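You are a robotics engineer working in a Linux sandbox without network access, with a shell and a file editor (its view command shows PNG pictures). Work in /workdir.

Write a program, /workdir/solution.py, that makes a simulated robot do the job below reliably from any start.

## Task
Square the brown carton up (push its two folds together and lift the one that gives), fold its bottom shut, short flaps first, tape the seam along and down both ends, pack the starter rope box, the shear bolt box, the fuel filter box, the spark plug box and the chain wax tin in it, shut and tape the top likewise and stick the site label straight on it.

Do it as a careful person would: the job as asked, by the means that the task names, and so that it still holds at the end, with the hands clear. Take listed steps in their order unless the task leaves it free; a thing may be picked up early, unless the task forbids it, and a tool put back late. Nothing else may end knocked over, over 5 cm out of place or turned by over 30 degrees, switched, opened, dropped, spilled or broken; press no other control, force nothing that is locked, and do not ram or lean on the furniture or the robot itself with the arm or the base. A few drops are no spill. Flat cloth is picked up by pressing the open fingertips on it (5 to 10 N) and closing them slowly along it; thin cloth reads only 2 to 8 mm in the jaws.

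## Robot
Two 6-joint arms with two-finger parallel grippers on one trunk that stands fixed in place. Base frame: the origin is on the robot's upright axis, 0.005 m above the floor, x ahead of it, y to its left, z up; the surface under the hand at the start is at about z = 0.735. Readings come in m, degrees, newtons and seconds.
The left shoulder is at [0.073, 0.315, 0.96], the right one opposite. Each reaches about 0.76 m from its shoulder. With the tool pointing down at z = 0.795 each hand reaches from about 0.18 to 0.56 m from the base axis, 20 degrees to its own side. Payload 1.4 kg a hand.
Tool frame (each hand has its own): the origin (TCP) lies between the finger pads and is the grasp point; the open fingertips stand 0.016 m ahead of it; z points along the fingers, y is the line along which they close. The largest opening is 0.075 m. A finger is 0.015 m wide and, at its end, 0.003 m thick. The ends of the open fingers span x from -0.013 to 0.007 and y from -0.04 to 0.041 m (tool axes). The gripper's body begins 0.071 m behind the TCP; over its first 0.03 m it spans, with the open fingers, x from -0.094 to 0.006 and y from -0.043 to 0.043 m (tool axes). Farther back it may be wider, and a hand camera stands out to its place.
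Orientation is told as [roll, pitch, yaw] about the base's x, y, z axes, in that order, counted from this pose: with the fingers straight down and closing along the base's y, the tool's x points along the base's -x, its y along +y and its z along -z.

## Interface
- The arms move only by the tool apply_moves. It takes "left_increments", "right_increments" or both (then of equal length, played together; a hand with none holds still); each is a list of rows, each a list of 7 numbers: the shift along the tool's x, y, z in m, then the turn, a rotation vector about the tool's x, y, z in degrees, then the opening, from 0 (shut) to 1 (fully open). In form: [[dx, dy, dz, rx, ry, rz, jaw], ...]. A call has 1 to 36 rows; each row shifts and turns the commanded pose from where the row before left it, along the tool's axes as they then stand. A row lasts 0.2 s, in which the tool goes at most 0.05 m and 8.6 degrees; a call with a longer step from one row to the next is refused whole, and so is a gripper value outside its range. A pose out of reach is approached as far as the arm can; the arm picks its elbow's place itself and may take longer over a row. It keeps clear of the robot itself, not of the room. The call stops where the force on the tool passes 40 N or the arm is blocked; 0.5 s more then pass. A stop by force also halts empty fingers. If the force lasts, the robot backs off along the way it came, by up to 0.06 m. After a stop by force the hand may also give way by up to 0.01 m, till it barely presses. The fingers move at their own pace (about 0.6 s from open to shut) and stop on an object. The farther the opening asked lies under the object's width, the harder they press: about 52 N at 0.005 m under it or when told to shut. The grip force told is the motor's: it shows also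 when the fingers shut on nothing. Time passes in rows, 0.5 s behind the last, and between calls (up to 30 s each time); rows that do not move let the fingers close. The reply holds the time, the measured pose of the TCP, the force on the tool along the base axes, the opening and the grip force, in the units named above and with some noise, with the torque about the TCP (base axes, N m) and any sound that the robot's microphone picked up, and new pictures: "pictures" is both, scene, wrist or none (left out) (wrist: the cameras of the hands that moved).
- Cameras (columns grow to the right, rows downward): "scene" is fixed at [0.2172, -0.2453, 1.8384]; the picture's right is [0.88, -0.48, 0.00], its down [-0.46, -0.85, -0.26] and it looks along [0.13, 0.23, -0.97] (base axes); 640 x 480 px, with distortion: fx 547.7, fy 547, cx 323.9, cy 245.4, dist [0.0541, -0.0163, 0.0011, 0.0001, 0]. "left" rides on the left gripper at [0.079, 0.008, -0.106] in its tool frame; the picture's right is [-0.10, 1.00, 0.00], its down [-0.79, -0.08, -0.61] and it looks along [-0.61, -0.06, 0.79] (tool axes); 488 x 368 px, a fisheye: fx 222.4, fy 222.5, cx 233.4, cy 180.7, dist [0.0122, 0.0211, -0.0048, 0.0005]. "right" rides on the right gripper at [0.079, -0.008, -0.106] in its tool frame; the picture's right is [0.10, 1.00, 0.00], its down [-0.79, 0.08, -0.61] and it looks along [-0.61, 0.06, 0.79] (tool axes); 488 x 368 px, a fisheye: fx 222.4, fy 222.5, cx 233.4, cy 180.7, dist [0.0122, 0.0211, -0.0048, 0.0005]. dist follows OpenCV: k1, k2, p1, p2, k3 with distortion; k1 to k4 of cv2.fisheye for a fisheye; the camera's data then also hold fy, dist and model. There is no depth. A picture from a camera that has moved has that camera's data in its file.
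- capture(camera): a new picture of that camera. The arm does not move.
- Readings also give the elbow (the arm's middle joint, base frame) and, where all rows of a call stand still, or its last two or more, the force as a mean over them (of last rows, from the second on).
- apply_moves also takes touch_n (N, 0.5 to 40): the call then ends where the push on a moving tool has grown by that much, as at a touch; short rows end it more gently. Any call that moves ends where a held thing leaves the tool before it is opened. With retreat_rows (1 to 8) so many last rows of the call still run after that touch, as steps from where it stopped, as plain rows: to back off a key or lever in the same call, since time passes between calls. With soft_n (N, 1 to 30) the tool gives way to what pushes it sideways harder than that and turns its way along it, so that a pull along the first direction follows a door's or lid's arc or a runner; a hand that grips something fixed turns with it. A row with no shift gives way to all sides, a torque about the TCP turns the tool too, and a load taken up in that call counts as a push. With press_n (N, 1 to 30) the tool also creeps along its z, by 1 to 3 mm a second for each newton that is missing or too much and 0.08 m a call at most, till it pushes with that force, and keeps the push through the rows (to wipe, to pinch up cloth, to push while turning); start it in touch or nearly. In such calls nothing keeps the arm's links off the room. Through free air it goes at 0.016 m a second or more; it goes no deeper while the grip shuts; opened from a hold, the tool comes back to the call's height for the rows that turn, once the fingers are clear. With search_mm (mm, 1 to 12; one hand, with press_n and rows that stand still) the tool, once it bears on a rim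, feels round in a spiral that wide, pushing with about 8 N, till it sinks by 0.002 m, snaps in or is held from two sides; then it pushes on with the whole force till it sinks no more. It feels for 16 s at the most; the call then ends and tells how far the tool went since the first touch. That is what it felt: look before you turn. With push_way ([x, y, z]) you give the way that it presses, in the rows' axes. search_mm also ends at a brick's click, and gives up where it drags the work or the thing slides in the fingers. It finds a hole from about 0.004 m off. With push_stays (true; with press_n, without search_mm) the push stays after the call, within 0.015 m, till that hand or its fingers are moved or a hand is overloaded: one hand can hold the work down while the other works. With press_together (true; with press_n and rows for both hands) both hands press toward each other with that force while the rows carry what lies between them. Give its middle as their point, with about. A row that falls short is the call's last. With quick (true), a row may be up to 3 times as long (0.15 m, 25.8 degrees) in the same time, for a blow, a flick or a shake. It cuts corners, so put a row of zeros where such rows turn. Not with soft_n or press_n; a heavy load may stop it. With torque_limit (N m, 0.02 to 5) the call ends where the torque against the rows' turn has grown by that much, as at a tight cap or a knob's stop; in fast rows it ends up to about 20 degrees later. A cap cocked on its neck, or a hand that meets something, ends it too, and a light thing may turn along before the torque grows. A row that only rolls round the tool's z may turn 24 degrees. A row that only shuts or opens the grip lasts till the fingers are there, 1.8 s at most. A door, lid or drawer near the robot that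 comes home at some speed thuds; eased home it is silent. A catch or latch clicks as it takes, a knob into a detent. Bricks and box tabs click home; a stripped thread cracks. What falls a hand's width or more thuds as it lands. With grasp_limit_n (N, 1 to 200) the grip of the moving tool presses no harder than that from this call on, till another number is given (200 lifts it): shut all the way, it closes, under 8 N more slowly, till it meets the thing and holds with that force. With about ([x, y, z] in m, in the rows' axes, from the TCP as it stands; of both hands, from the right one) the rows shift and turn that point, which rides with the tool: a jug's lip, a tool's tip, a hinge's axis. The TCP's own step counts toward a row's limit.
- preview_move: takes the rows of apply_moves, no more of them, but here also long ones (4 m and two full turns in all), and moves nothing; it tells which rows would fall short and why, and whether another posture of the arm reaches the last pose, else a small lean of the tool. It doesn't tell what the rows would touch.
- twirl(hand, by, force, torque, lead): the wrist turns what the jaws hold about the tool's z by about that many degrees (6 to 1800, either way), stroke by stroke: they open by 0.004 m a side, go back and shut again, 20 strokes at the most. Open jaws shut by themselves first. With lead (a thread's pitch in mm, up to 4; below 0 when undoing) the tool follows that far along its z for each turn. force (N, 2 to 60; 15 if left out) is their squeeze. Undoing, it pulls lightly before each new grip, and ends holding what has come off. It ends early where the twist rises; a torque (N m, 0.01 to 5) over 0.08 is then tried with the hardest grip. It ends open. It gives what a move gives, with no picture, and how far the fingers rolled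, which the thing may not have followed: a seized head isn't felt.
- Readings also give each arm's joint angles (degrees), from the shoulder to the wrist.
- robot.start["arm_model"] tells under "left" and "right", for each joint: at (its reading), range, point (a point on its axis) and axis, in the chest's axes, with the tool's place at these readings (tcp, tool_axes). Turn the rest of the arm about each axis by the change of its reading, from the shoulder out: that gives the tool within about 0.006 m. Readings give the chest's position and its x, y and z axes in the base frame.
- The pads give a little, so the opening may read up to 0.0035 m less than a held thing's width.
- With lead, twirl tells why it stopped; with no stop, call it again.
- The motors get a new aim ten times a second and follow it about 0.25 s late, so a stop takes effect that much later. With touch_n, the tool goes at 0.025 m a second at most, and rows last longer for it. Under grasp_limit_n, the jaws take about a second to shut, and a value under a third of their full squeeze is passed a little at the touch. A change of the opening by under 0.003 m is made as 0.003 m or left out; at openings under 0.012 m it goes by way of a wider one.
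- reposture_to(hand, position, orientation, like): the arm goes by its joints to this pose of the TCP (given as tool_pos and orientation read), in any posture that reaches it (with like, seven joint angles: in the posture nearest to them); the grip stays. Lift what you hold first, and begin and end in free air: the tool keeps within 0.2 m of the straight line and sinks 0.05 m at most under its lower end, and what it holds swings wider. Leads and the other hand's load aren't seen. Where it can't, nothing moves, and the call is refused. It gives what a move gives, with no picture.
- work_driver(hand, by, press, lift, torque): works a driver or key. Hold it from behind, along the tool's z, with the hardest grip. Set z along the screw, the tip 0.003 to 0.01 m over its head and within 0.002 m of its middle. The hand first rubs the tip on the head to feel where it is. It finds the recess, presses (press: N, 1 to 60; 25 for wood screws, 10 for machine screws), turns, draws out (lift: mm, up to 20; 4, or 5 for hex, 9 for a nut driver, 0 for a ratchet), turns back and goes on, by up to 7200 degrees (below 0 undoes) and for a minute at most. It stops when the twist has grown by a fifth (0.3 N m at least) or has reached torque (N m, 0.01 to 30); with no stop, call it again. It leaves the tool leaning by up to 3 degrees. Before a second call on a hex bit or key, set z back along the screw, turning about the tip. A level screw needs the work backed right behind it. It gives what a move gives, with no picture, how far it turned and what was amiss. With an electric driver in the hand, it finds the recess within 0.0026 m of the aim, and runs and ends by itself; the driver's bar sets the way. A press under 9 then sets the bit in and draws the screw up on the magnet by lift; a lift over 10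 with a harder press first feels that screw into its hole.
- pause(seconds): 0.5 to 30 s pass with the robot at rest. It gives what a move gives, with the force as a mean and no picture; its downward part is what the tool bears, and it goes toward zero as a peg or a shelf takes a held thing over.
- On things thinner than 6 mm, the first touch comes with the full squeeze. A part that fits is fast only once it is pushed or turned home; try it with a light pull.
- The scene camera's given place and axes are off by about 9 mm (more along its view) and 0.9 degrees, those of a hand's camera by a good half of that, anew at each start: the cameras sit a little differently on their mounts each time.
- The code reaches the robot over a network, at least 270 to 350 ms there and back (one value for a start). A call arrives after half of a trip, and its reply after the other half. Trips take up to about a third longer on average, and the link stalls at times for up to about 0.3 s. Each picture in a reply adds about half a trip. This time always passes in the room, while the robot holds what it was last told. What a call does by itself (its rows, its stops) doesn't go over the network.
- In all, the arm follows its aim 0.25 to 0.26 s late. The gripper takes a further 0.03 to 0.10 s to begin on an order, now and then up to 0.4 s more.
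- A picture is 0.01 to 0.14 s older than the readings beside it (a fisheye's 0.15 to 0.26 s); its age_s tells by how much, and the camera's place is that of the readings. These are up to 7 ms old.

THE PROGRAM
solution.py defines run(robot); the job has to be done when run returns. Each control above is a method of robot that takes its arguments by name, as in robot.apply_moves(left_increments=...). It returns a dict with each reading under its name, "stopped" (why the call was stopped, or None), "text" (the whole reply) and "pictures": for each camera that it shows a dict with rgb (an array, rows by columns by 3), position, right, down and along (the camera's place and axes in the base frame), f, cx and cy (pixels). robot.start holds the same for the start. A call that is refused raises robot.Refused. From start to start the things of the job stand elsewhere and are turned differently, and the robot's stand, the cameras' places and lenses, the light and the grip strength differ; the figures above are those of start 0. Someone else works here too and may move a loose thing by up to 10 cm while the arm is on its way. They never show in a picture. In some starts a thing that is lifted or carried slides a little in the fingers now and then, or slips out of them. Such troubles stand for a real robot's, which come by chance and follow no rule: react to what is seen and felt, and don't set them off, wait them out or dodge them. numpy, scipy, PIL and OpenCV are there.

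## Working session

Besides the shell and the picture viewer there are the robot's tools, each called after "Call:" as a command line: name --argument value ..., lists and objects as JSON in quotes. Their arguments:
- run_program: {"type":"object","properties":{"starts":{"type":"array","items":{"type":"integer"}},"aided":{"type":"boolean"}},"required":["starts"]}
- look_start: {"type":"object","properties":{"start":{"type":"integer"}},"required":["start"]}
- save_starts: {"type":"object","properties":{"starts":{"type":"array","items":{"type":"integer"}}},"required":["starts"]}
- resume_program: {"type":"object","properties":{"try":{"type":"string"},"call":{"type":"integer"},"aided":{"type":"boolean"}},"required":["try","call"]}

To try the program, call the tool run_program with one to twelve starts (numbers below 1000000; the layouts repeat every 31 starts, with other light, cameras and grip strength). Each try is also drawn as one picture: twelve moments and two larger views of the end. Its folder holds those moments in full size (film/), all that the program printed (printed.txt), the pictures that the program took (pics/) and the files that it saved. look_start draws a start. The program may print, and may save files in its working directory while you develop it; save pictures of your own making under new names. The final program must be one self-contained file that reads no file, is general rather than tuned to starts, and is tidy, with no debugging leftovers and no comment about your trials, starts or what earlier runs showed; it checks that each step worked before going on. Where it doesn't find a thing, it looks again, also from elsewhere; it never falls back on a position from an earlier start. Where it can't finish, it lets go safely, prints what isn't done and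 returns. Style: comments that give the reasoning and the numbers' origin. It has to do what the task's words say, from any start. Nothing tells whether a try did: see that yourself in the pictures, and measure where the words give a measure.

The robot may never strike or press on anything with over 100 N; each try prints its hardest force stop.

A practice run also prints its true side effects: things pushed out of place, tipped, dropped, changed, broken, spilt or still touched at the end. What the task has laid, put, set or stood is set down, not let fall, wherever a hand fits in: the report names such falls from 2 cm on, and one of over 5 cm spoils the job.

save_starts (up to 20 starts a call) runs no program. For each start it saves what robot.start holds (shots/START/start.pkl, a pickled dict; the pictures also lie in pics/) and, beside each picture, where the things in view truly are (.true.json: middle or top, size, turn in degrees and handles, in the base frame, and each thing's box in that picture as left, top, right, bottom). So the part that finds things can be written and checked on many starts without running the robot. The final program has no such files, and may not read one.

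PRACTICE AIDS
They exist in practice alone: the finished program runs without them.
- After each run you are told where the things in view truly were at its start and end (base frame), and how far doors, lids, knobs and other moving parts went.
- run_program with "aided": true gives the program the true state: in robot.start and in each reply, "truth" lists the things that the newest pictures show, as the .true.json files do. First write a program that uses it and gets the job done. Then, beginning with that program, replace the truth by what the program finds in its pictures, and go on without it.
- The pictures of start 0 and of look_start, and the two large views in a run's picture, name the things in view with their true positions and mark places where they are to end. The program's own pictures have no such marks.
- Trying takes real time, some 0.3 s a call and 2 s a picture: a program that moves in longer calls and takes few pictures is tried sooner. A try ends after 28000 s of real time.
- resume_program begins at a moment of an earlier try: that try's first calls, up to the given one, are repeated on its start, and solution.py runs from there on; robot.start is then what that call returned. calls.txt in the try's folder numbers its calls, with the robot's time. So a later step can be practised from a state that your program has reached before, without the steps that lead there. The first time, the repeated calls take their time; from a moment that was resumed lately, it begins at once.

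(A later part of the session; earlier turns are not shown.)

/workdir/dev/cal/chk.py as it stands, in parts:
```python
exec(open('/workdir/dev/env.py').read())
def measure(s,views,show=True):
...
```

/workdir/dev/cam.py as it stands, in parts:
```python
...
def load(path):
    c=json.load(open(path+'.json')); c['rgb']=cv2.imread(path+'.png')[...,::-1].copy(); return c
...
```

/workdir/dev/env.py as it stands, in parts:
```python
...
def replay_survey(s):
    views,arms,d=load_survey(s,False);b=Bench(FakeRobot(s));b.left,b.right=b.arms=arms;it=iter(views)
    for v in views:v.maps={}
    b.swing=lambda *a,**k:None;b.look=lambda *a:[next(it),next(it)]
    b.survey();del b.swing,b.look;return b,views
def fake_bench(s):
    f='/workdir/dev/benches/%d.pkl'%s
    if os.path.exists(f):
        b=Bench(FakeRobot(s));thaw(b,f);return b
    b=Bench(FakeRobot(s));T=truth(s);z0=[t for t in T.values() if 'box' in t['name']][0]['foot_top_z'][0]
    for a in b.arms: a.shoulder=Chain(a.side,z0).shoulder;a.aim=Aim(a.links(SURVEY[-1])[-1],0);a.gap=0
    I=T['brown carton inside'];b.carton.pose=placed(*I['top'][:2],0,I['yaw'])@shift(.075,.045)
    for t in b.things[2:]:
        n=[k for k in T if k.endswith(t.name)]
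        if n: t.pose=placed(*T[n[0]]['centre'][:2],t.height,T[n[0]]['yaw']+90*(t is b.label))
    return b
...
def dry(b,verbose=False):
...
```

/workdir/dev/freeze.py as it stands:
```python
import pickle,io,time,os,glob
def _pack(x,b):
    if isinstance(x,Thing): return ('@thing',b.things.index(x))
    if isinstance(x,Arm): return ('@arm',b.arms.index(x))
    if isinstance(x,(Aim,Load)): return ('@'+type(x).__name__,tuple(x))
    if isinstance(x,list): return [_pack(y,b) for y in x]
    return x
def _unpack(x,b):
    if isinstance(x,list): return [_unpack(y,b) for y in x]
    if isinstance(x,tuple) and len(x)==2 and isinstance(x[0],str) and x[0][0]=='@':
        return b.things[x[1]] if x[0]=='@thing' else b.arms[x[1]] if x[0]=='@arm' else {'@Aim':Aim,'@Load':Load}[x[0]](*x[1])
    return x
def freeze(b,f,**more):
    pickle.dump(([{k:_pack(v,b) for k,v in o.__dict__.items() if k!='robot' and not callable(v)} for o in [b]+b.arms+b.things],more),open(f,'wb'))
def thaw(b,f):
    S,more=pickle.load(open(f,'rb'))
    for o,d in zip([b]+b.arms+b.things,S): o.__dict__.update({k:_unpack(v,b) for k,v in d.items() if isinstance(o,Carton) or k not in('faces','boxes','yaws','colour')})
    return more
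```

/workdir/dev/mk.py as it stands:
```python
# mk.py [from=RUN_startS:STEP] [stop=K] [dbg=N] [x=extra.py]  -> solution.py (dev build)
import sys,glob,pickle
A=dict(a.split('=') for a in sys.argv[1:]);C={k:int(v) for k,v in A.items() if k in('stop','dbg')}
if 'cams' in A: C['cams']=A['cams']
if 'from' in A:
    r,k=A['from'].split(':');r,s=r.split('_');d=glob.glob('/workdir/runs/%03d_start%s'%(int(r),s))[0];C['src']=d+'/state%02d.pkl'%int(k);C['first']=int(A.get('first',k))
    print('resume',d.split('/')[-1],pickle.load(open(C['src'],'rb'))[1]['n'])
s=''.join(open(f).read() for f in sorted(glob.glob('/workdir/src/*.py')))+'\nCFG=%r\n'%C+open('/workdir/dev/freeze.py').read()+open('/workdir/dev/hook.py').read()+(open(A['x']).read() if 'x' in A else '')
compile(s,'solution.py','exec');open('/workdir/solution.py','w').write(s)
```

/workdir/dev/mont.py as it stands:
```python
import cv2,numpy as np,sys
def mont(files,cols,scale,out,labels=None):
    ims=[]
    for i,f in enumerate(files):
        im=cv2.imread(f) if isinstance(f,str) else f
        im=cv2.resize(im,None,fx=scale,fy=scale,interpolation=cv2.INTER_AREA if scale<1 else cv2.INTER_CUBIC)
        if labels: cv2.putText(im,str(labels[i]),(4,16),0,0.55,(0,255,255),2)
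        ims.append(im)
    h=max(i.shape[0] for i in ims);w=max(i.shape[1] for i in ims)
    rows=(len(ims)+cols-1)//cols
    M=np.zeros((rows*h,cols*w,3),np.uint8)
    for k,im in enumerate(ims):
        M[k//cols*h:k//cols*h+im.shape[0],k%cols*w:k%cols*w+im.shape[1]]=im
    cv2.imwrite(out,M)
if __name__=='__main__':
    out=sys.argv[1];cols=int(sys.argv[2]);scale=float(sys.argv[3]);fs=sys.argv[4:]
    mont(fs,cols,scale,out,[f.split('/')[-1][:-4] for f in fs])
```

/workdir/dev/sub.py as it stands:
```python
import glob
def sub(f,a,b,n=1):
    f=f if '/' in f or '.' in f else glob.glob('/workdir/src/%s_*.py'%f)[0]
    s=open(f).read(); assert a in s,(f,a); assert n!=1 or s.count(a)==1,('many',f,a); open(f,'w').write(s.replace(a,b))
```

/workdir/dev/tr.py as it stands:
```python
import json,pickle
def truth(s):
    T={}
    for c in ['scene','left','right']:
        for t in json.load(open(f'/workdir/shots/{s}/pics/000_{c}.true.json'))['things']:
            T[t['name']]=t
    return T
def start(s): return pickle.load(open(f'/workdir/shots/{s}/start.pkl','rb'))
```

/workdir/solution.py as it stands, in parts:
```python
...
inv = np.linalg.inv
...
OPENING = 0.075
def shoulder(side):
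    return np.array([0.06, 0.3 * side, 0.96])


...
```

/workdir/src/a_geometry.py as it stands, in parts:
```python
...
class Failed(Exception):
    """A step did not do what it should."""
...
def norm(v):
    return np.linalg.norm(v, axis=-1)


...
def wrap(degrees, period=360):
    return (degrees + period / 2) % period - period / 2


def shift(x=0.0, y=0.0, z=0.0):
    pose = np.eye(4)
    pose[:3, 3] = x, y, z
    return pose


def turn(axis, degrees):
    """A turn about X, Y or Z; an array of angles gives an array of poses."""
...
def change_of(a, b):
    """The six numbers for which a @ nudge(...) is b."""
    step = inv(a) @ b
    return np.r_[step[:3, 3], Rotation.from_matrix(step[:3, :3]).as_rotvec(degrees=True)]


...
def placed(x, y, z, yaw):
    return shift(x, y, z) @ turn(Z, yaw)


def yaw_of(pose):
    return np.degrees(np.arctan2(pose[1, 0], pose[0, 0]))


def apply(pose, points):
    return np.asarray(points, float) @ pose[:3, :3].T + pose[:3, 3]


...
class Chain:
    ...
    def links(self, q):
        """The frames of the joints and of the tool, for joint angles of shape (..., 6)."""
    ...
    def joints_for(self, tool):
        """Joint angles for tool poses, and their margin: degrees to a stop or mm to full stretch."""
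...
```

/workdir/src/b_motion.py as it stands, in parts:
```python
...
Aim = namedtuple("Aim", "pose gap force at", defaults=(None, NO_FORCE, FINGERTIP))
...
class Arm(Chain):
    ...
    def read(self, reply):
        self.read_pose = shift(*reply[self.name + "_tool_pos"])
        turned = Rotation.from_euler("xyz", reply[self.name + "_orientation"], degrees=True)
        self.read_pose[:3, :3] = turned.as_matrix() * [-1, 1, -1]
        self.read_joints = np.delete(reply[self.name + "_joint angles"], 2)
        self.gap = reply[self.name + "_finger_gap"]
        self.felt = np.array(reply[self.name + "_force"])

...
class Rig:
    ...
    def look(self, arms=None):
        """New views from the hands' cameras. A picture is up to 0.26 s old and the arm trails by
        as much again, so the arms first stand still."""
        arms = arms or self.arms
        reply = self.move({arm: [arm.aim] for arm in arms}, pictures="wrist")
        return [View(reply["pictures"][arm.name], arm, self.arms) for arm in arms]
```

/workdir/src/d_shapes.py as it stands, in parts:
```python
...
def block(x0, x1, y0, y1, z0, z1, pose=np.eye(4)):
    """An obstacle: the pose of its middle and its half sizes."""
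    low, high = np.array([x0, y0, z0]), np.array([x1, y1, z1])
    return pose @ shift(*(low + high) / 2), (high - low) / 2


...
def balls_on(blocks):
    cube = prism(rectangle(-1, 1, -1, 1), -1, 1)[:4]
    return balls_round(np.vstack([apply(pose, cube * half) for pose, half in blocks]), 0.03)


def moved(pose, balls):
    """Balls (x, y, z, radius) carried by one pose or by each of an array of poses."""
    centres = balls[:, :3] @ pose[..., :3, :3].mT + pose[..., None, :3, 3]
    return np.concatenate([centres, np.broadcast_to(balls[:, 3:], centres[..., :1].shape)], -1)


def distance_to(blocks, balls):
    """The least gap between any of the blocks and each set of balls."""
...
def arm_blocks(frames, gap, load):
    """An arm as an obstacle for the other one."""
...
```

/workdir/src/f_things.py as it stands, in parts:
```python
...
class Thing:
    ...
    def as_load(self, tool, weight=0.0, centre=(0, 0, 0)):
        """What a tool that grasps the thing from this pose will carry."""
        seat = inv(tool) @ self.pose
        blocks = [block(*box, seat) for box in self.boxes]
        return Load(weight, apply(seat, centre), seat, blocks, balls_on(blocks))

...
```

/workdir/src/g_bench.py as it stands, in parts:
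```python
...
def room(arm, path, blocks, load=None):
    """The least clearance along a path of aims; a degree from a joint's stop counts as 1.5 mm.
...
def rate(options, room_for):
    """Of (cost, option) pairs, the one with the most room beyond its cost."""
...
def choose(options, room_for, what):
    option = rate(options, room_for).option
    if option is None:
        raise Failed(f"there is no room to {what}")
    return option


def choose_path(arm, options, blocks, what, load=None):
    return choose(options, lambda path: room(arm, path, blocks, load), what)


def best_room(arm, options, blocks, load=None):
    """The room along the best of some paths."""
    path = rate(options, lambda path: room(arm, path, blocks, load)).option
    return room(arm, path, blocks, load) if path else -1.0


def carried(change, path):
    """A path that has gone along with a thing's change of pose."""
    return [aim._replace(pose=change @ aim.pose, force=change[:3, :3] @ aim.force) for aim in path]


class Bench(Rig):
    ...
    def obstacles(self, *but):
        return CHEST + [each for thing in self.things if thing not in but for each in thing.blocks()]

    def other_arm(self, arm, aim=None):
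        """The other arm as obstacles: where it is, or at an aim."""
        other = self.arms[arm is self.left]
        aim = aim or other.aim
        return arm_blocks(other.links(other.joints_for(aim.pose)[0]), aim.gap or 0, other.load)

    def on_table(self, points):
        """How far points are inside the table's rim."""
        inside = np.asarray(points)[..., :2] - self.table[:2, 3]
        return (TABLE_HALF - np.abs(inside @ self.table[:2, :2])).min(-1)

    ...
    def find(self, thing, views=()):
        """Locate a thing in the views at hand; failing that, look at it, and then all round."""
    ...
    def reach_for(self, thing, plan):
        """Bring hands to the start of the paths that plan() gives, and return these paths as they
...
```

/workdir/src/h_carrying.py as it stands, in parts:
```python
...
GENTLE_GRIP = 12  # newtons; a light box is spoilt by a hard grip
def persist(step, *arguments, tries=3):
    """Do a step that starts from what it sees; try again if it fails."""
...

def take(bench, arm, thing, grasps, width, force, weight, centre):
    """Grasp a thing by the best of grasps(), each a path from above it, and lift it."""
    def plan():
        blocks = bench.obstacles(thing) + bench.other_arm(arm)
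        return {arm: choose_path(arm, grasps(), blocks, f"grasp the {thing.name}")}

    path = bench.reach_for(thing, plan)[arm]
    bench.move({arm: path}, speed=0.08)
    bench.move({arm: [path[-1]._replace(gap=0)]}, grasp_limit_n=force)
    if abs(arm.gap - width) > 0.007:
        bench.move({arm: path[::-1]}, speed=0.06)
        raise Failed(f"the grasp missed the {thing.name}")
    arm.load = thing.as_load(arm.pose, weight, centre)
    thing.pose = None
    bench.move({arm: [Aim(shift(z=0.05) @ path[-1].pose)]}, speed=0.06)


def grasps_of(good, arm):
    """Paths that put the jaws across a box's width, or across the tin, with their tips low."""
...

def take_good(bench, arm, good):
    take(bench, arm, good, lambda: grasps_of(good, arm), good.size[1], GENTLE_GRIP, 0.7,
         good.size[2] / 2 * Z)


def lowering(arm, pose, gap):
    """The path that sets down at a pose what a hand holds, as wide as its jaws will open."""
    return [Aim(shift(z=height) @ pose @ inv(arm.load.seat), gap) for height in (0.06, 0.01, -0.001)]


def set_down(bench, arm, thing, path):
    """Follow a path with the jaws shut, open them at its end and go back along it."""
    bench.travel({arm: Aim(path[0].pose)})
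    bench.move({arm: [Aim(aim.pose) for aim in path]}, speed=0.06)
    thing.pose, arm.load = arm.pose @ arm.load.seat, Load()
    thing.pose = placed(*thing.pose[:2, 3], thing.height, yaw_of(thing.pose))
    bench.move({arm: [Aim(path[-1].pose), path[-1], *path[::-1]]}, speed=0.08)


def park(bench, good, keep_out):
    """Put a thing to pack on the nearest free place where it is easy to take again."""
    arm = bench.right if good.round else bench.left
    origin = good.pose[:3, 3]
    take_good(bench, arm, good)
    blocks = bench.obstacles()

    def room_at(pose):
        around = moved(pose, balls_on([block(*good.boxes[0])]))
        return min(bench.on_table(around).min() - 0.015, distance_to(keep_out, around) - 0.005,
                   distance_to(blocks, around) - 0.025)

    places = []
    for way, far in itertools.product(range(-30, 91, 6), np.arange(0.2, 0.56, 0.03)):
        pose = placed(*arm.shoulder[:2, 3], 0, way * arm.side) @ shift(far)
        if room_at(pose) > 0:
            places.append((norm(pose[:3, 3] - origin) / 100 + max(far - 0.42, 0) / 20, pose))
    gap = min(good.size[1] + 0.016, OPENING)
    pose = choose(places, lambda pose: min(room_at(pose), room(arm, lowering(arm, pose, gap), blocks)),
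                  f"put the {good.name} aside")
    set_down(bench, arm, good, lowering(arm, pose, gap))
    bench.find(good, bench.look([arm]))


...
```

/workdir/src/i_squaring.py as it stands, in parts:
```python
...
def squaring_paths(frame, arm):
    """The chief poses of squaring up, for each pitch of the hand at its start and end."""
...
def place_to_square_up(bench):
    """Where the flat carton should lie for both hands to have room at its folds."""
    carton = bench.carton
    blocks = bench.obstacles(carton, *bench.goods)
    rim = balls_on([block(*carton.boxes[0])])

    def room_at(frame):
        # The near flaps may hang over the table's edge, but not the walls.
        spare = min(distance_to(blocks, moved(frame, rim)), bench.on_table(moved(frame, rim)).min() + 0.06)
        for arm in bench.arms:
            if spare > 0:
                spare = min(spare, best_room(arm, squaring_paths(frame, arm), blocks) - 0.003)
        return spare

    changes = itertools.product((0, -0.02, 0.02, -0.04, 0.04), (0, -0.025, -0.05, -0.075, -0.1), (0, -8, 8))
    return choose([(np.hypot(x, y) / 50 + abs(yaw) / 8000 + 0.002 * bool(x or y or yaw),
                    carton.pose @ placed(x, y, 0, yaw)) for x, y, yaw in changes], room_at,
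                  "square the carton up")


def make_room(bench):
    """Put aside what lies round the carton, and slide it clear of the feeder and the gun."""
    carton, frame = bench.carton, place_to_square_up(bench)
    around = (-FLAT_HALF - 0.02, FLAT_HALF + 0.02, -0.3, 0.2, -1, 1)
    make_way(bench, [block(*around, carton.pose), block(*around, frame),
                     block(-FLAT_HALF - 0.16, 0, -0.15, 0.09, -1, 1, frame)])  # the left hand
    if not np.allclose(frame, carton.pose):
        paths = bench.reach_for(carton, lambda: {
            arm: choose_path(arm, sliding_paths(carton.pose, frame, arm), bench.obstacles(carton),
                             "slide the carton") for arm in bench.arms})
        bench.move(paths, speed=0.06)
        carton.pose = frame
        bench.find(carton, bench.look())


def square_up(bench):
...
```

```bash
cd /workdir; cat >> dev/env.py <<'E'
def topview(b,extra=(),k=330):
    im=np.full((int(.95*k),int(1.6*k),3),40,np.uint8)
    def px(P): P=np.asarray(P);return np.int32(np.c_[(.85-P[:,1])*k,(.95-P[:,0])*k])
    def hull(bl): return cv2.convexHull(px(apply(bl[0],np.array(list(itertools.product((-1,1),repeat=3)))*bl[1])))
    if b.table is not None: cv2.fillPoly(im,[px(apply(b.table,TABLE_TOP[0]))],(110,110,110))
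    C=dict(white=(230,230,230),card=(100,150,190),gun=(60,60,220),blue=(255,80,0),red=(0,0,255),green=(0,200,0),yellow=(0,230,230),orange=(0,130,255))
    for t in b.things:
        for bl in t.blocks(): cv2.fillPoly(im,[hull(bl)],C[t.colour])
    for bl in list(extra)+CHEST: cv2.polylines(im,[hull(bl)],True,(255,0,255),1)
    return im
E
python3 - <<'E'
import sys;sys.path.insert(0,'dev')
from sub import sub
s=open('src/h_carrying.py').read()
s=s[:s.index('def park(')]+'''def parking_places(bench, arm, good, keep_out):
    """Free places for a thing to pack; near ones, where it is easy to take again, cost least."""
    blocks, outline = bench.obstacles(good), balls_on([block(*good.boxes[0])])
    for way, far, yaw in itertools.product(range(-30, 91, 3), np.arange(0.2, 0.59, 0.02), (0, -35, 35)):
        pose = placed(*arm.shoulder[:2, 3], 0, way * arm.side) @ placed(far, 0, 0, yaw)
        around = moved(pose, outline)
        if (bench.on_table(around).min() > 0.015 and distance_to(blocks, around) > 0.03
                and distance_to(keep_out, around) > 0.02):
            yield norm(pose[:3, 3] - good.pose[:3, 3]) / 100 + max(far - 0.44, 0) / 20 + abs(yaw) / 3e4, pose


def park(bench, good, keep_out):
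    arm = bench.right if good.round else bench.left
    gap = min(good.size[1] + 0.016, OPENING)
    places = [*parking_places(bench, arm, good, keep_out), (0.1, good.pose)]
    take_good(bench, arm, good)
    set_down(bench, arm, good, choose_path(arm, [(cost, lowering(arm, pose, gap)) for cost, pose in places],
                                           bench.obstacles(), f"put the {good.name} aside"))
    bench.find(good, bench.look([arm]))
    if in_the_way(good, keep_out):
        raise Failed(f"the {good.name} is still in the way")


def in_the_way(good, keep_out):
    return distance_to(keep_out, balls_on(good.blocks())) < 0.008


def make_way(bench, keep_out):
    for good in bench.goods:
        if in_the_way(good, keep_out):
            persist(park, bench, good, keep_out)
'''
open('src/h_carrying.py','w').write(s)
sub('i','''    around = (-FLAT_HALF - 0.02, FLAT_HALF + 0.02, -0.3, 0.2, -1, 1)
    make_way(bench, [block(*around, carton.pose), block(*around, frame),
                     block(-FLAT_HALF - 0.16, 0, -0.15, 0.09, -1, 1, frame)])  # the left hand
''','''    keep_out = [block(-FLAT_HALF, FLAT_HALF, -0.3, 0.17, -1, 1, pose) for pose in (carton.pose, frame)]
    for arm in bench.arms:
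        for aim in rate(squaring_paths(frame, arm), lambda path: room(arm, path, bench.fixtures())).option:
            keep_out += blocks_at(arm, aim)
    make_way(bench, keep_out)
''')
sub('i','blocks = bench.obstacles(carton, *bench.goods)','blocks = bench.fixtures()')
sub('g','''        aim = aim or other.aim
        return arm_blocks(other.links(other.joints_for(aim.pose)[0]), aim.gap or 0, other.load)
''','''        return blocks_at(other, aim or other.aim)
''')
sub('g','''    def other_arm(''','''    def fixtures(self):
        """What has to stay where it is."""
        return self.obstacles(self.carton, *self.goods)

    def other_arm(''')
sub('g','''def carried(''','''def blocks_at(arm, aim):
    return arm_blocks(arm.links(arm.joints_for(aim.pose)[0]), aim.gap or 0, arm.load)


def carried(''')
E
python3 - <<'E'
exec(open('/workdir/dev/env.py').read())
ims=[]
for s in (2,6,14,20,24,29):
    b=dry(fake_bench(s));t0=time.time();p=b.carton.pose;g=[x.pose for x in b.goods]
    make_room(b);print(s,change_of(p,b.carton.pose),[(x.name[:5],x.pose[:2,3]) for x,y in zip(b.goods,g) if x.pose is not y],b.rows*.2,time.time()-t0);square_up(b)
    ims.append(topview(b))
mont(ims,3,1,'v/a.png')
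E
python3 dev/mk.py
```

```text
Once more, since the shear bolt box is still in the way.
Once more, since the shear bolt box is still in the way.Traceback (most recent call last):
  File "<stdin>", line 5, in <module>
  File "/workdir/src/i_squaring.py", line 85, in make_room
    make_way(bench, keep_out)
    ~~~~~~~~^^^^^^^^^^^^^^^^^
  File "/workdir/src/h_carrying.py", line 109, in make_way
    persist(park, bench, good, keep_out)
    ~~~~~~~^^^^^^^^^^^^^^^^^^^^^^^^^^^^^
  File "/workdir/src/h_carrying.py", line 12, in persist
    return step(*arguments)
  File "/workdir/src/h_carrying.py", line 99, in park
    raise Failed(f"the {good.name} is still in the way")
Failed: the shear bolt box is still in the way
```

View /workdir/v/a.png

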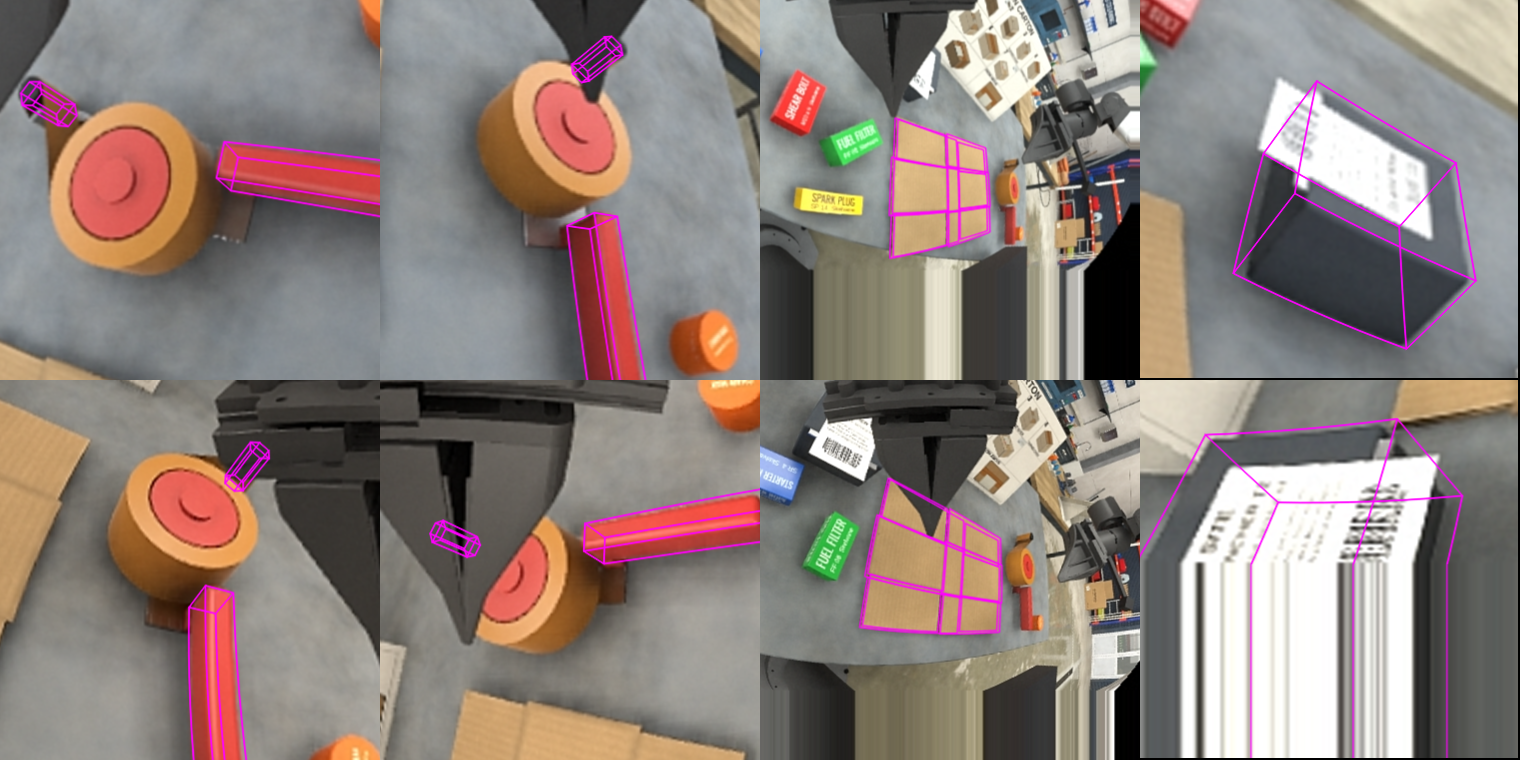

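```bash
cd /workdir; cat > /tmp/t.py <<'E'
exec(open('/workdir/dev/env.py').read())
ims=[];mw=make_way
def make_way(b,k): b.k=k;mw(b,k)
for s in (2,6,14,20,24,29):
    b=dry(fake_bench(s));t0=time.time();p=b.carton.pose;g=[x.pose for x in b.goods]
    try: make_room(b);print(s,change_of(p,b.carton.pose),[(x.name[:5],x.pose[:2,3]) for x,y in zip(b.goods,g) if x.pose is not y],b.rows*.2,time.time()-t0);square_up(b)
    except Failed as e: print(s,e)
    ims.append(topview(b,[k for k in b.k if k[0][2,3]-np.abs(k[0][2,:3])@k[1]<.05],250))
mont(ims,3,1,'v/a.png')
E
python3 /tmp/t.py
```

```text
Once more, since the shear bolt box is still in the way.
Once more, since the shear bolt box is still in the way.
2 the shear bolt box is still in the wayTraceback (most recent call last):
  File "/tmp/t.py", line 6, in <module>
    try: make_room(b);print(s,change_of(p,b.carton.pose),[(x.name[:5],x.pose[:2,3]) for x,y in zip(b.goods,g) if x.pose is not y],b.rows*.2,time.time()-t0);square_up(b)
         ~~~~~~~~~^^^
  File "/workdir/src/i_squaring.py", line 80, in make_room
    carton, frame = bench.carton, place_to_square_up(bench)
                                  ~~~~~~~~~~~~~~~~~~^^^^^^^
  File "/workdir/src/i_squaring.py", line 73, in place_to_square_up
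    return choose([(np.hypot(x, y) / 50 + abs(yaw) / 8000 + 0.002 * bool(x or y or yaw),
                    carton.pose @ placed(x, y, 0, yaw)) for x, y, yaw in changes], room_at,
                  "square the carton up")
  File "/workdir/src/g_bench.py", line 34, in choose
    option = rate(options, room_for).option
             ~~~~^^^^^^^^^^^^^^^^^^^
  File "/workdir/src/g_bench.py", line 27, in rate
    spare = min(room_for(option), AMPLE)
                ~~~~~~~~^^^^^^^^
  File "/workdir/src/i_squaring.py", line 66, in room_at
    spare = min(distance_to(blocks, moved(frame, rim)), bench.on_table(moved(frame, rim)).min() + 0.06)
                                                        ~~~~~~~~~~~~~~^^^^^^^^^^^^^^^^^^^
  File "/workdir/src/g_bench.py", line 88, in on_table
    inside = np.asarray(points)[..., :2] - self.table[:2, 3]
                                           ~~~~~~~~~~^^^^^^^
TypeError: 'NoneType' object is not subscriptable
```

```bash
cd /workdir; python3 - <<'E'
exec(open('/workdir/dev/env.py').read())
for s in (6,14,20,24,29): b,views=replay_survey(s);freeze(b,'dev/benches/%d.pkl'%s)
E
python3 /tmp/t.py
```

```text
Once more, since the shear bolt box is still in the way.
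Once more, since the shear bolt box is still in the way.
2 the shear bolt box is still in the way
Once more, since the fuel filter box is still in the way.
Once more, since the fuel filter box is still in the way.
6 the fuel filter box is still in the way
Once more, since the spark plug box is still in the way.
Once more, since the spark plug box is still in the way.
14 the spark plug box is still in the way
20 [-0.    -0.025  0.     0.     0.    -0.   ] [('fuel ', array([0.49 , 0.388]))] 27.8 2.077974796295166
24 [ 0.    -0.025  0.     0.     0.     0.   ] [('fuel ', array([0.475, 0.364])), ('spark', array([0.358, 0.33 ]))] 41.800000000000004 2.4928879737854004
Once more, since the fuel filter box is still in the way.
Once more, since the fuel filter box is still in the way.
29 the fuel filter box is still in the way
```

View /workdir/v/a.png

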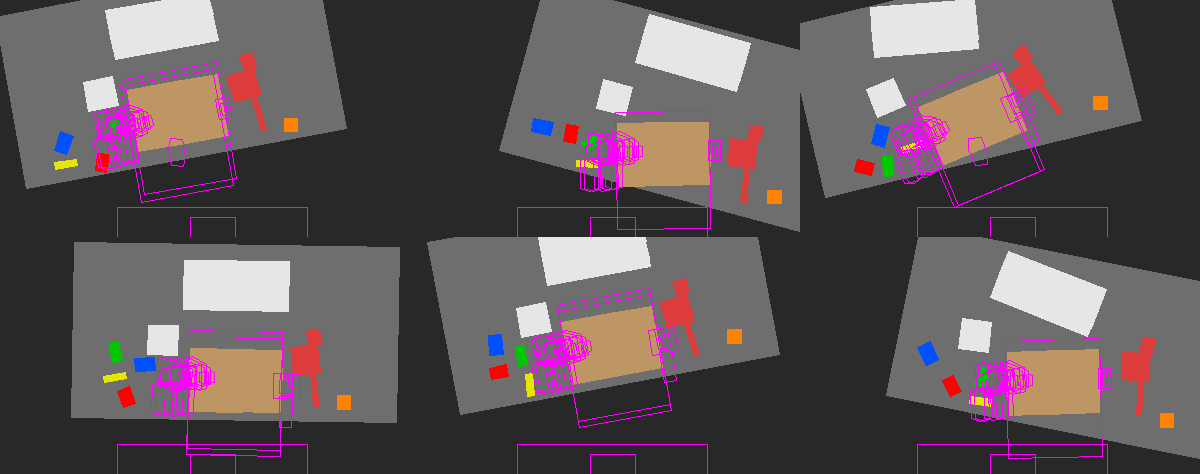

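```bash
cd /workdir; python3 - <<'E'
import sys;sys.path.insert(0,'dev')
from sub import sub
sub('h','''def take(bench, arm, thing, grasps, width, force, weight, centre):
    """Grasp a thing by the best of grasps(), each a path from above it, and lift it."""
    def plan():
        blocks = bench.obstacles(thing) + bench.other_arm(arm)
        return {arm: choose_path(arm, grasps(), blocks, f"grasp the {thing.name}")}

    path = bench.reach_for(thing, plan)[arm]
''','''def take(bench, arm, thing, plan, width, force, weight, centre):
    """Grasp a thing at the end of the path that plan() gives, and lift it."""
    path = bench.reach_for(thing, lambda: {arm: plan()})[arm]
''')
s=open('src/h_carrying.py').read()
a=s.index('def take_good');b=s.index('def set_down')
s=s[:a]+'''def lowering(pose, load, gap):
    """The path that sets a load down at a pose, with the gap to which the jaws will open."""
    return [Aim(shift(z=height) @ pose @ inv(load.seat), gap) for height in (0.06, 0.01, -0.001)]


def take_good(bench, arm, good, room_after):
    """Take a thing to pack by a grasp for which room_after(load) says that it can be put down."""
    def plan():
        blocks = bench.obstacles(good) + bench.other_arm(arm)

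        def room_for(path):
            spare = room(arm, path, blocks)
            return min(spare, room_after(good.as_load(path[-1].pose))) if spare > 0 else spare

        return choose(grasps_of(good, arm), room_for, f"take the {good.name} and put it down")

    take(bench, arm, good, plan, good.size[1], GENTLE_GRIP, 0.7, good.size[2] / 2 * Z)


'''+s[b:]
a=s.index('    places = [*parking');b=s.index('    bench.find(good, bench.look([arm]))')
s=s[:a]+'''    places = list(parking_places(bench, arm, good, keep_out))

    def ways(load):
        return [(cost, lowering(pose, load, gap)) for cost, pose in places]

    take_good(bench, arm, good, lambda load: best_room(arm, ways(load), bench.obstacles(good), load))
    set_down(bench, arm, good, choose_path(arm, ways(arm.load), bench.obstacles(), "put it down"))
'''+s[b:]
s=s.replace('np.arange(0.2, 0.59, 0.02)','np.arange(0.2, 0.63, 0.02)').replace('max(far - 0.44, 0) / 20','max(far - 0.44, 0) / 30')
open('src/h_carrying.py','w').write(s)
E
python3 /tmp/t.py; python3 dev/mk.py
```

```text
Once more, since there is no room to take the shear bolt box and put it down.
Once more, since there is no room to take the shear bolt box and put it down.
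2 there is no room to take the shear bolt box and put it down
Once more, since there is no room to take the fuel filter box and put it down.
Once more, since there is no room to take the fuel filter box and put it down.
6 there is no room to take the fuel filter box and put it down
14 [-0.02  0.    0.    0.    0.    0.  ] [('fuel ', array([0.285, 0.499])), ('spark', array([0.243, 0.684]))] 52.2 2.4805328845977783
20 [-0.    -0.025  0.     0.     0.    -0.   ] [('fuel ', array([0.49 , 0.388]))] 27.8 1.9588384628295898
24 [ 0.    -0.025  0.     0.     0.     0.   ] [('fuel ', array([0.475, 0.364])), ('spark', array([0.358, 0.33 ]))] 41.800000000000004 2.5578181743621826
Once more, since there is no room to take the fuel filter box and put it down.
Once more, since there is no room to take the fuel filter box and put it down.
29 there is no room to take the fuel filter box and put it down
```

```bash
cd /workdir; cat > /tmp/t2.py <<'E'
exec(open('/workdir/dev/env.py').read())
def make_way(b,k): b.k=k;raise Failed()
for s,i in ((2,1),(6,2),(29,2)):
    b=dry(fake_bench(s))
    try: make_room(b)
    except Failed: pass
    g=b.goods[i];a=b.left;P=list(parking_places(b,a,g,b.k));print(s,len(P),g.pose[:2,3],yaw_of(g.pose),sorted([(round(c,4),*p[:2,3].round(2)) for c,p in P])[:2])
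    for c,path in grasps_of(g,a):
        if abs(path[0].pose[2,1])<.01:
            L=g.as_load(path[-1].pose);print('  %.0f/%.0f'%(1e3*room(a,path,b.obstacles(g)),1e3*best_room(a,[(c,lowering(p,L,.06)) for c,p in P],b.obstacles(g),L)),'(%.0f)'%(1e3*room(a,path,b.other_arm(a))),end='')
    print()
E
python3 /tmp/t2.py
```

```text
2 111 [0.299 0.441] 171.93489517970295 [(np.float64(0.0036), np.float64(0.46), np.float64(0.52)), (np.float64(0.0045), np.float64(0.27), np.float64(0.7))]
  -1000/29 (-1000)  -1000/34 (-1000)  -1000/31 (-1000)  -1000/28 (-1000)  -1000/15 (-1000)  -1000/-1000 (-1000)  40/-1000 (62)  53/-1000 (63)  48/-1000 (48)  35/-1000 (35)  16/-1000 (16)  19/-1000 (45)
6 168 [0.382 0.079] 125.2592753321644 [(np.float64(0.0029), np.float64(0.4), np.float64(0.37)), (np.float64(0.003), np.float64(0.42), np.float64(0.38))]
  -1000/14 (-1000)  -1000/15 (-1000)  -1000/16 (-1000)  -1000/16 (-1000)  -1000/15 (-1000)  -1000/15 (-1000)  26/-1000 (40)  31/-1000 (67)  26/-1000 (73)  21/-1000 (46)  15/-1000 (16)  8/-1000 (8)
29 100 [0.385 0.117] 154.4879970645255 [(np.float64(0.0021), np.float64(0.34), np.float64(0.33)), (np.float64(0.0021), np.float64(0.36), np.float64(0.33))]
  -1000/15 (-1000)  -1000/15 (-1000)  -1000/18 (-1000)  -1000/16 (-1000)  -1000/15 (-1000)  -1000/15 (-1000)  3/-1000 (41)  24/-1000 (70)  43/-1000 (73)  24/-1000 (46)  12/-1000 (16)  -7/-1000 (10)
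```

```bash
cd /workdir; python3 - <<'E'
import sys;sys.path.insert(0,'dev')
from sub import sub
sub('f','''        seat = inv(tool) @ self.pose
''','''        seat = inv(tool) @ self.facing(tool)
''')
sub('f','''    def as_load(''','''    def facing(self, tool):
        return self.pose

    def as_load(''')
sub('f','''range(0, 180, 15))

''','''range(0, 180, 15))

    def facing(self, tool):
        """Of its poses that look alike, the one whose y is nearest to the tool's."""
        off = wrap(yaw_of(tool @ turn(Z, 90)) - 90 - yaw_of(self.pose))
        return self.pose @ turn(Z, off if self.round else 180 * (abs(off) > 90))

''')
E
python3 /tmp/t.py; python3 dev/mk.py
```

```text
2 [-0.02  -0.025  0.     0.     0.    -0.   ] [('shear', array([0.267, 0.704])), ('fuel ', array([0.461, 0.555]))] 46.0 2.6731340885162354
6 [ 0. -0.  0.  0.  0.  0.] [('fuel ', array([0.403, 0.373])), ('spark', array([0.526, 0.143]))] 36.6 1.2754957675933838
14 [-0.02  0.    0.    0.    0.    0.  ] [('fuel ', array([0.285, 0.499])), ('spark', array([0.243, 0.684]))] 52.2 2.59395432472229
20 [-0.    -0.025  0.     0.     0.    -0.   ] [('fuel ', array([0.49 , 0.388]))] 27.8 2.0834288597106934
24 [ 0.    -0.025  0.     0.     0.     0.   ] [('fuel ', array([0.475, 0.364])), ('spark', array([0.358, 0.33 ]))] 41.800000000000004 2.696948289871216
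29 [-0.  0.  0.  0.  0. -0.] [('fuel ', array([0.362, 0.329])), ('spark', array([0.387, 0.407]))] 38.400000000000006 1.3566114902496338
```

Call:
run_program --starts '[20,6]' --aided true

```text
start 20: the program ran to its end; ended at 130 s after 47 calls; force stops 0; side effects: sp carton left is still touched; picture: runs/043_start20/film.png
truly, at the start (base frame, m): brown carton middle [0.407, -0.016, 0.738], turned -91.0 degrees; starter rope box middle [0.445, 0.27, 0.748], turned 92.0 degrees; brown carton inside top [0.363, -0.015, 0.815], turned -91.0 degrees; shear bolt box middle [0.314, 0.344, 0.751], turned -160.0 degrees; fuel filter box middle [0.381, 0.162, 0.755], turned -12.0 degrees; spark plug box middle [0.392, 0.389, 0.749], turned 100.0 degrees; chain wax tin middle [0.289, -0.526, 0.754], turned -5.0 degrees; site label middle [0.517, 0.196, 0.811], turned -91.0 degrees; brown carton back bottom flap middle [0.315, -0.164, 0.747], turned to 0.0 degrees (shut 90.0, open 0.0); brown carton front bottom flap middle [0.319, -0.014, 0.738], turned to 0.0 degrees (shut 90.0, open 0.0); brown carton back wall middle [0.404, -0.166, 0.747], turned to 178.0 degrees (shut 90.0, open 0.0); brown carton left bottom flap middle [0.323, 0.021, 0.744], turned to 0.0 degrees (shut 90.0, open 0.0); brown carton left wall middle [0.408, 0.019, 0.744], turned to 2.0 degrees (shut 90.0, open 0.0); brown carton back top flap middle [0.493, -0.168, 0.747], turned to 0.0 degrees (shut 90.0, open 0.0); brown carton front top flap middle [0.496, -0.018, 0.738], turned to 0.0 degrees (shut 90.0, open 0.0); brown carton left top flap middle [0.493, 0.017, 0.744], turned to 0.0 degrees (shut 90.0, open 0.0)
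truly, at the end (base frame, m): brown carton middle [0.4, -0.011, 0.738], turned -90.0 degrees; starter rope box middle [0.445, 0.27, 0.748], turned 92.0 degrees; brown carton inside top [0.355, -0.011, 0.815], turned -90.0 degrees; shear bolt box middle [0.314, 0.344, 0.751], turned -160.0 degrees; fuel filter box middle [0.496, 0.388, 0.755], turned 12.0 degrees; spark plug box middle [0.392, 0.389, 0.749], turned 100.0 degrees; chain wax tin middle [0.289, -0.526, 0.754], turned -5.0 degrees; site label middle [0.517, 0.196, 0.811], turned -91.0 degrees; brown carton left wall middle [0.4, 0.024, 0.744], turned to 2.0 degrees (shut 90.0, open 0.0); brown carton left bottom flap middle [0.315, 0.025, 0.744], turned to 0.0 degrees (shut 90.0, open 0.0); brown carton front bottom flap middle [0.311, -0.011, 0.738], turned to 0.0 degrees (shut 90.0, open 0.0); brown carton left top flap middle [0.485, 0.024, 0.744], turned to 0.0 degrees (shut 90.0, open 0.0); brown carton front top flap middle [0.489, -0.011, 0.738], turned to 0.0 degrees (shut 90.0, open 0.0); red tape gun middle [0.423, -0.385, 0.765], turned 5.0 degrees; brown carton back wall middle [0.4, -0.161, 0.747], turned to 178.0 degrees (shut 90.0, open 0.0); brown carton right bottom flap middle [0.315, -0.196, 0.741], turned to -0.0 degrees (shut 90.0, open 0.0)
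truly, parts that move: brown carton back bottom flap turns from 90 (shut) to 0 (open) degrees: 0 at the start, 0 to 0 on the way, 0 at the end; brown carton front bottom flap turns from 90 (shut) to 0 (open) degrees: 0 at the start, 0 to 0 on the way, 0 at the end; brown carton back wall turns from 90 (shut) to 0 (open) degrees: 178 at the start, 178 to 178 on the way, 178 at the end; brown carton left bottom flap turns from 90 (shut) to 0 (open) degrees: 0 at the start, 0 to 0 on the way, 0 at the end; brown carton left wall turns from 90 (shut) to 0 (open) degrees: 2 at the start, 2 to 2 on the way, 2 at the end; brown carton back top flap turns from 90 (shut) to 0 (open) degrees: 0 at the start, 0 to 0 on the way, 0 at the end; brown carton front top flap turns from 90 (shut) to 0 (open) degrees: 0 at the start, 0 to 0 on the way, 0 at the end; brown carton left top flap turns from 90 (shut) to 0 (open) degrees: 0 at the start, 0 to 0 on the way, 0 at the end

start 6: the program ran to its end; ended at 121 s after 45 calls; force stops 1, the hardest at 40 N; side effects: none; picture: runs/043_start6/film.png
truly, at the start (base frame, m): brown carton middle [0.339, -0.128, 0.748], turned -89.0 degrees; starter rope box middle [0.447, 0.28, 0.758], turned 78.0 degrees; brown carton inside top [0.294, -0.128, 0.825], turned -89.0 degrees; shear bolt box middle [0.419, 0.166, 0.761], turned -9.0 degrees; fuel filter box middle [0.389, 0.079, 0.765], turned -55.0 degrees; spark plug box middle [0.301, 0.1, 0.759], turned -90.0 degrees; chain wax tin middle [0.166, -0.647, 0.764], turned -74.0 degrees; site label middle [0.542, -0.002, 0.821], turned -105.0 degrees; brown carton back wall middle [0.341, -0.277, 0.757], turned to 178.0 degrees (shut 90.0, open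 0.0); brown carton back top flap middle [0.429, -0.276, 0.757], turned to 0.0 degrees (shut 90.0, open 0.0); brown carton back bottom flap middle [0.252, -0.278, 0.757], turned to 0.0 degrees (shut 90.0, open 0.0); brown carton front top flap middle [0.428, -0.127, 0.748], turned to 0.0 degrees (shut 90.0, open 0.0); brown carton left wall middle [0.339, -0.092, 0.754], turned to 2.0 degrees (shut 90.0, open 0.0); brown carton front bottom flap middle [0.25, -0.129, 0.748], turned to 0.0 degrees (shut 90.0, open 0.0); brown carton left top flap middle [0.423, -0.092, 0.754], turned to 0.0 degrees (shut 90.0, open 0.0); brown carton left bottom flap middle [0.254, -0.093, 0.754], turned to 0.0 degrees (shut 90.0, open 0.0)
truly, at the end (base frame, m): brown carton middle [0.339, -0.128, 0.748], turned -89.0 degrees; starter rope box middle [0.447, 0.28, 0.758], turned 78.0 degrees; brown carton inside top [0.294, -0.128, 0.825], turned -89.0 degrees; shear bolt box middle [0.419, 0.166, 0.761], turned -9.0 degrees; fuel filter box middle [0.41, 0.371, 0.765], turned 12.0 degrees; spark plug box middle [0.531, 0.137, 0.759], turned -18.0 degrees; chain wax tin middle [0.166, -0.647, 0.764], turned -74.0 degrees; site label middle [0.542, -0.002, 0.821], turned -105.0 degrees; brown carton right wall middle [0.341, -0.313, 0.751], turned to 2.0 degrees (shut 90.0, open 0.0); brown carton right bottom flap middle [0.256, -0.314, 0.751], turned to -0.0 degrees (shut 90.0, open 0.0); brown carton left wall middle [0.339, -0.092, 0.754], turned to 2.0 degrees (shut 90.0, open 0.0); brown carton back wall middle [0.341, -0.277, 0.757], turned to 178.0 degrees (shut 90.0, open 0.0); red tape gun middle [0.303, -0.524, 0.775], turned -7.0 degrees; brown carton left bottom flap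 middle [0.254, -0.093, 0.754], turned to 0.0 degrees (shut 90.0, open 0.0); brown carton back bottom flap middle [0.252, -0.278, 0.757], turned to 0.0 degrees (shut 90.0, open 0.0); brown carton left top flap middle [0.423, -0.092, 0.754], turned to 0.0 degrees (shut 90.0, open 0.0)
truly, parts that move: brown carton back wall turns from 90 (shut) to 0 (open) degrees: 178 at the start, 178 to 178 on the way, 178 at the end; brown carton back top flap turns from 90 (shut) to 0 (open) degrees: 0 at the start, 0 to 0 on the way, 0 at the end; brown carton back bottom flap turns from 90 (shut) to 0 (open) degrees: 0 at the start, 0 to 0 on the way, 0 at the end; brown carton front top flap turns from 90 (shut) to 0 (open) degrees: 0 at the start, 0 to 0 on the way, 0 at the end; brown carton left wall turns from 90 (shut) to 0 (open) degrees: 2 at the start, 2 to 2 on the way, 2 at the end; brown carton front bottom flap turns from 90 (shut) to 0 (open) degrees: 0 at the start, 0 to 0 on the way, 0 at the end; brown carton left top flap turns from 90 (shut) to 0 (open) degrees: 0 at the start, 0 to 0 on the way, 0 at the end; brown carton left bottom flap turns from 90 (shut) to 0 (open) degrees: 0 at the start, 0 to 0 on the way, 0 at the end
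FAIL a move ended early (stopped in row 5 (left hand): the force on the tool passed its limit at 40 N (the readings are from after the stop); the commanded pose is now the measured one)
```

```bash
cd /workdir; cat runs/043_start20/log.txt runs/043_start6/log.txt | sed 's/ [a-z]*f=-\?0//g' | cut -c1-170; python3 dev/sm.py -r 043_start20 -c left,right -f 33 -t 44 -n 4 -s 380
```

```text
== 0 look round #0 t=0
== 1 make room #18 t=49
  fit #20 fuel filter box  [0.375 0.163] [168] m1.00 565 d[-1  0  0] 
  fit #27 fuel filter box  [0.49  0.388] [12] m1.00 589 d[1 0 0] 
  fit #29 carton  [ 0.4  -0.09] [-91   2   1   0   1   0] m0.92 1908 d[0 1 0] bw=178 lw=2 in=[0.363, -0.015, 0.815] -91.0
  fit #31 carton  [ 0.393 -0.089] [-90   1   0   1   0  -2] m0.99 1968 d[18  2  2] bw=178 lw=2 in=[0.353, -0.015, 0.815] -90.0
== 2 square the carton up #31 t=93
  fit #33 carton  [ 0.392 -0.089] [-90   1  -1   1   1  -2] m0.93 969 d[-1  0  0] bw=178 lw=2 rw=2 in=[0.353, -0.015, 0.815] -90.0
  > sq #36 t=104 |l e[-3 -2 11] 1d F[-8  8 10] g0 |r e[ 1 32  3] 8d F[-1 -1  1] g0 bw=178 lw=2 rw=2 in=[0.354, 0.016, 0.815] -90.0
  > raised #38 t=109 |l e[ -2 -19  16] 4d F[-2  2  3] g0 |r e[-3 44 -2] 11d F[ 0 -1 -2] g0 bw=178 lw=2 in=[0.354, 0.019, 0.815] -90.0
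f 12 0.2922
  > open #40 t=111 |l e[ -6 -26  21] 7d F[1 0 0] g0 |r e[-5 58 -2] 14d F[-1 -1 -1] g0 bw=178 lw=2 in=[0.354, 0.019, 0.815] -90.0
  > 100 #42 t=117 |l e[ 2 -3  7] 1d F[0 2 4] g0 |r e[ 0 18 -7] 4d F[-3 -2 -1] g0 bw=178 lw=2 in=[0.356, 0.011, 0.815] -90.0
  > 138 #44 t=122 |l e[ 3 -2  7] 1d F[0 1 4] g0 |r e[ 2 20 -5] 4d F[-2 -2  0] g0 bw=178 lw=2 in=[0.355, -0.011, 0.815] -90.0
  > free #47 t=129 |l e[ 3 -2  7] 1d F[0 0 4] g0 |r e[-1  0 -1] 0d F[2 2 1] g0 bw=178 lw=2 in=[0.355, -0.011, 0.815] -90.0
== END #47 t=129
== 0 look round #0 t=0
== 1 make room #18 t=47
  fit #20 fuel filter box NO [0.382 0.079] [125] m0.00 545 d[0 0 0] 
  fit #20 fuel filter box NO [0.382 0.079] [125] m0.00 545 d[0 0 0] 
  fit #20 fuel filter box  [0.434 0.04 ] [126] m0.96 400 d[ 53 -39   1] 
  fit #22 fuel filter box  [0.435 0.043] [128] m0.83 586 d[0 3 1] 
  fit #29 fuel filter box  [0.406 0.373] [12] m1.00 614 d[4 0 0] 
  fit #31 spark plug box  [0.295 0.101] [90] m1.00 535 d[0 1 1] 
  fit #38 spark plug box  [0.526 0.14 ] [-18] m0.79 556 d[ 1 -1  0] 
== 2 square the carton up #38 t=106
  fit #40 carton  [ 0.332 -0.202] [-89   2   0   0   2   0] m0.93 994 d[-2  1  0] bw=178 lw=2 rw=2 in=[0.294, -0.128, 0.825] -89.0
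  !! #42 {'stopped': 'stopped in row 5 (left hand): the force on the tool passed its limit at 40 N (the readings are from after the stop); the commanded pose is now the m
  FAILED #44 a move ended early (stopped in row 5 (left hand): the force on the tool passed its limit at 40 N (the readings are from after the stop); the commanded pose i
move:305 <- square_up:1424 <- run:1531
  > fail #45 t=120 |l e[ 0 -1  0] 0d F[-1 -1  0] g0 |r e[-2  3  0] 1d F[0 0 1] g0 bw=178 lw=2 rw=2 in=[0.294, -0.128, 0.825] -89.0
```

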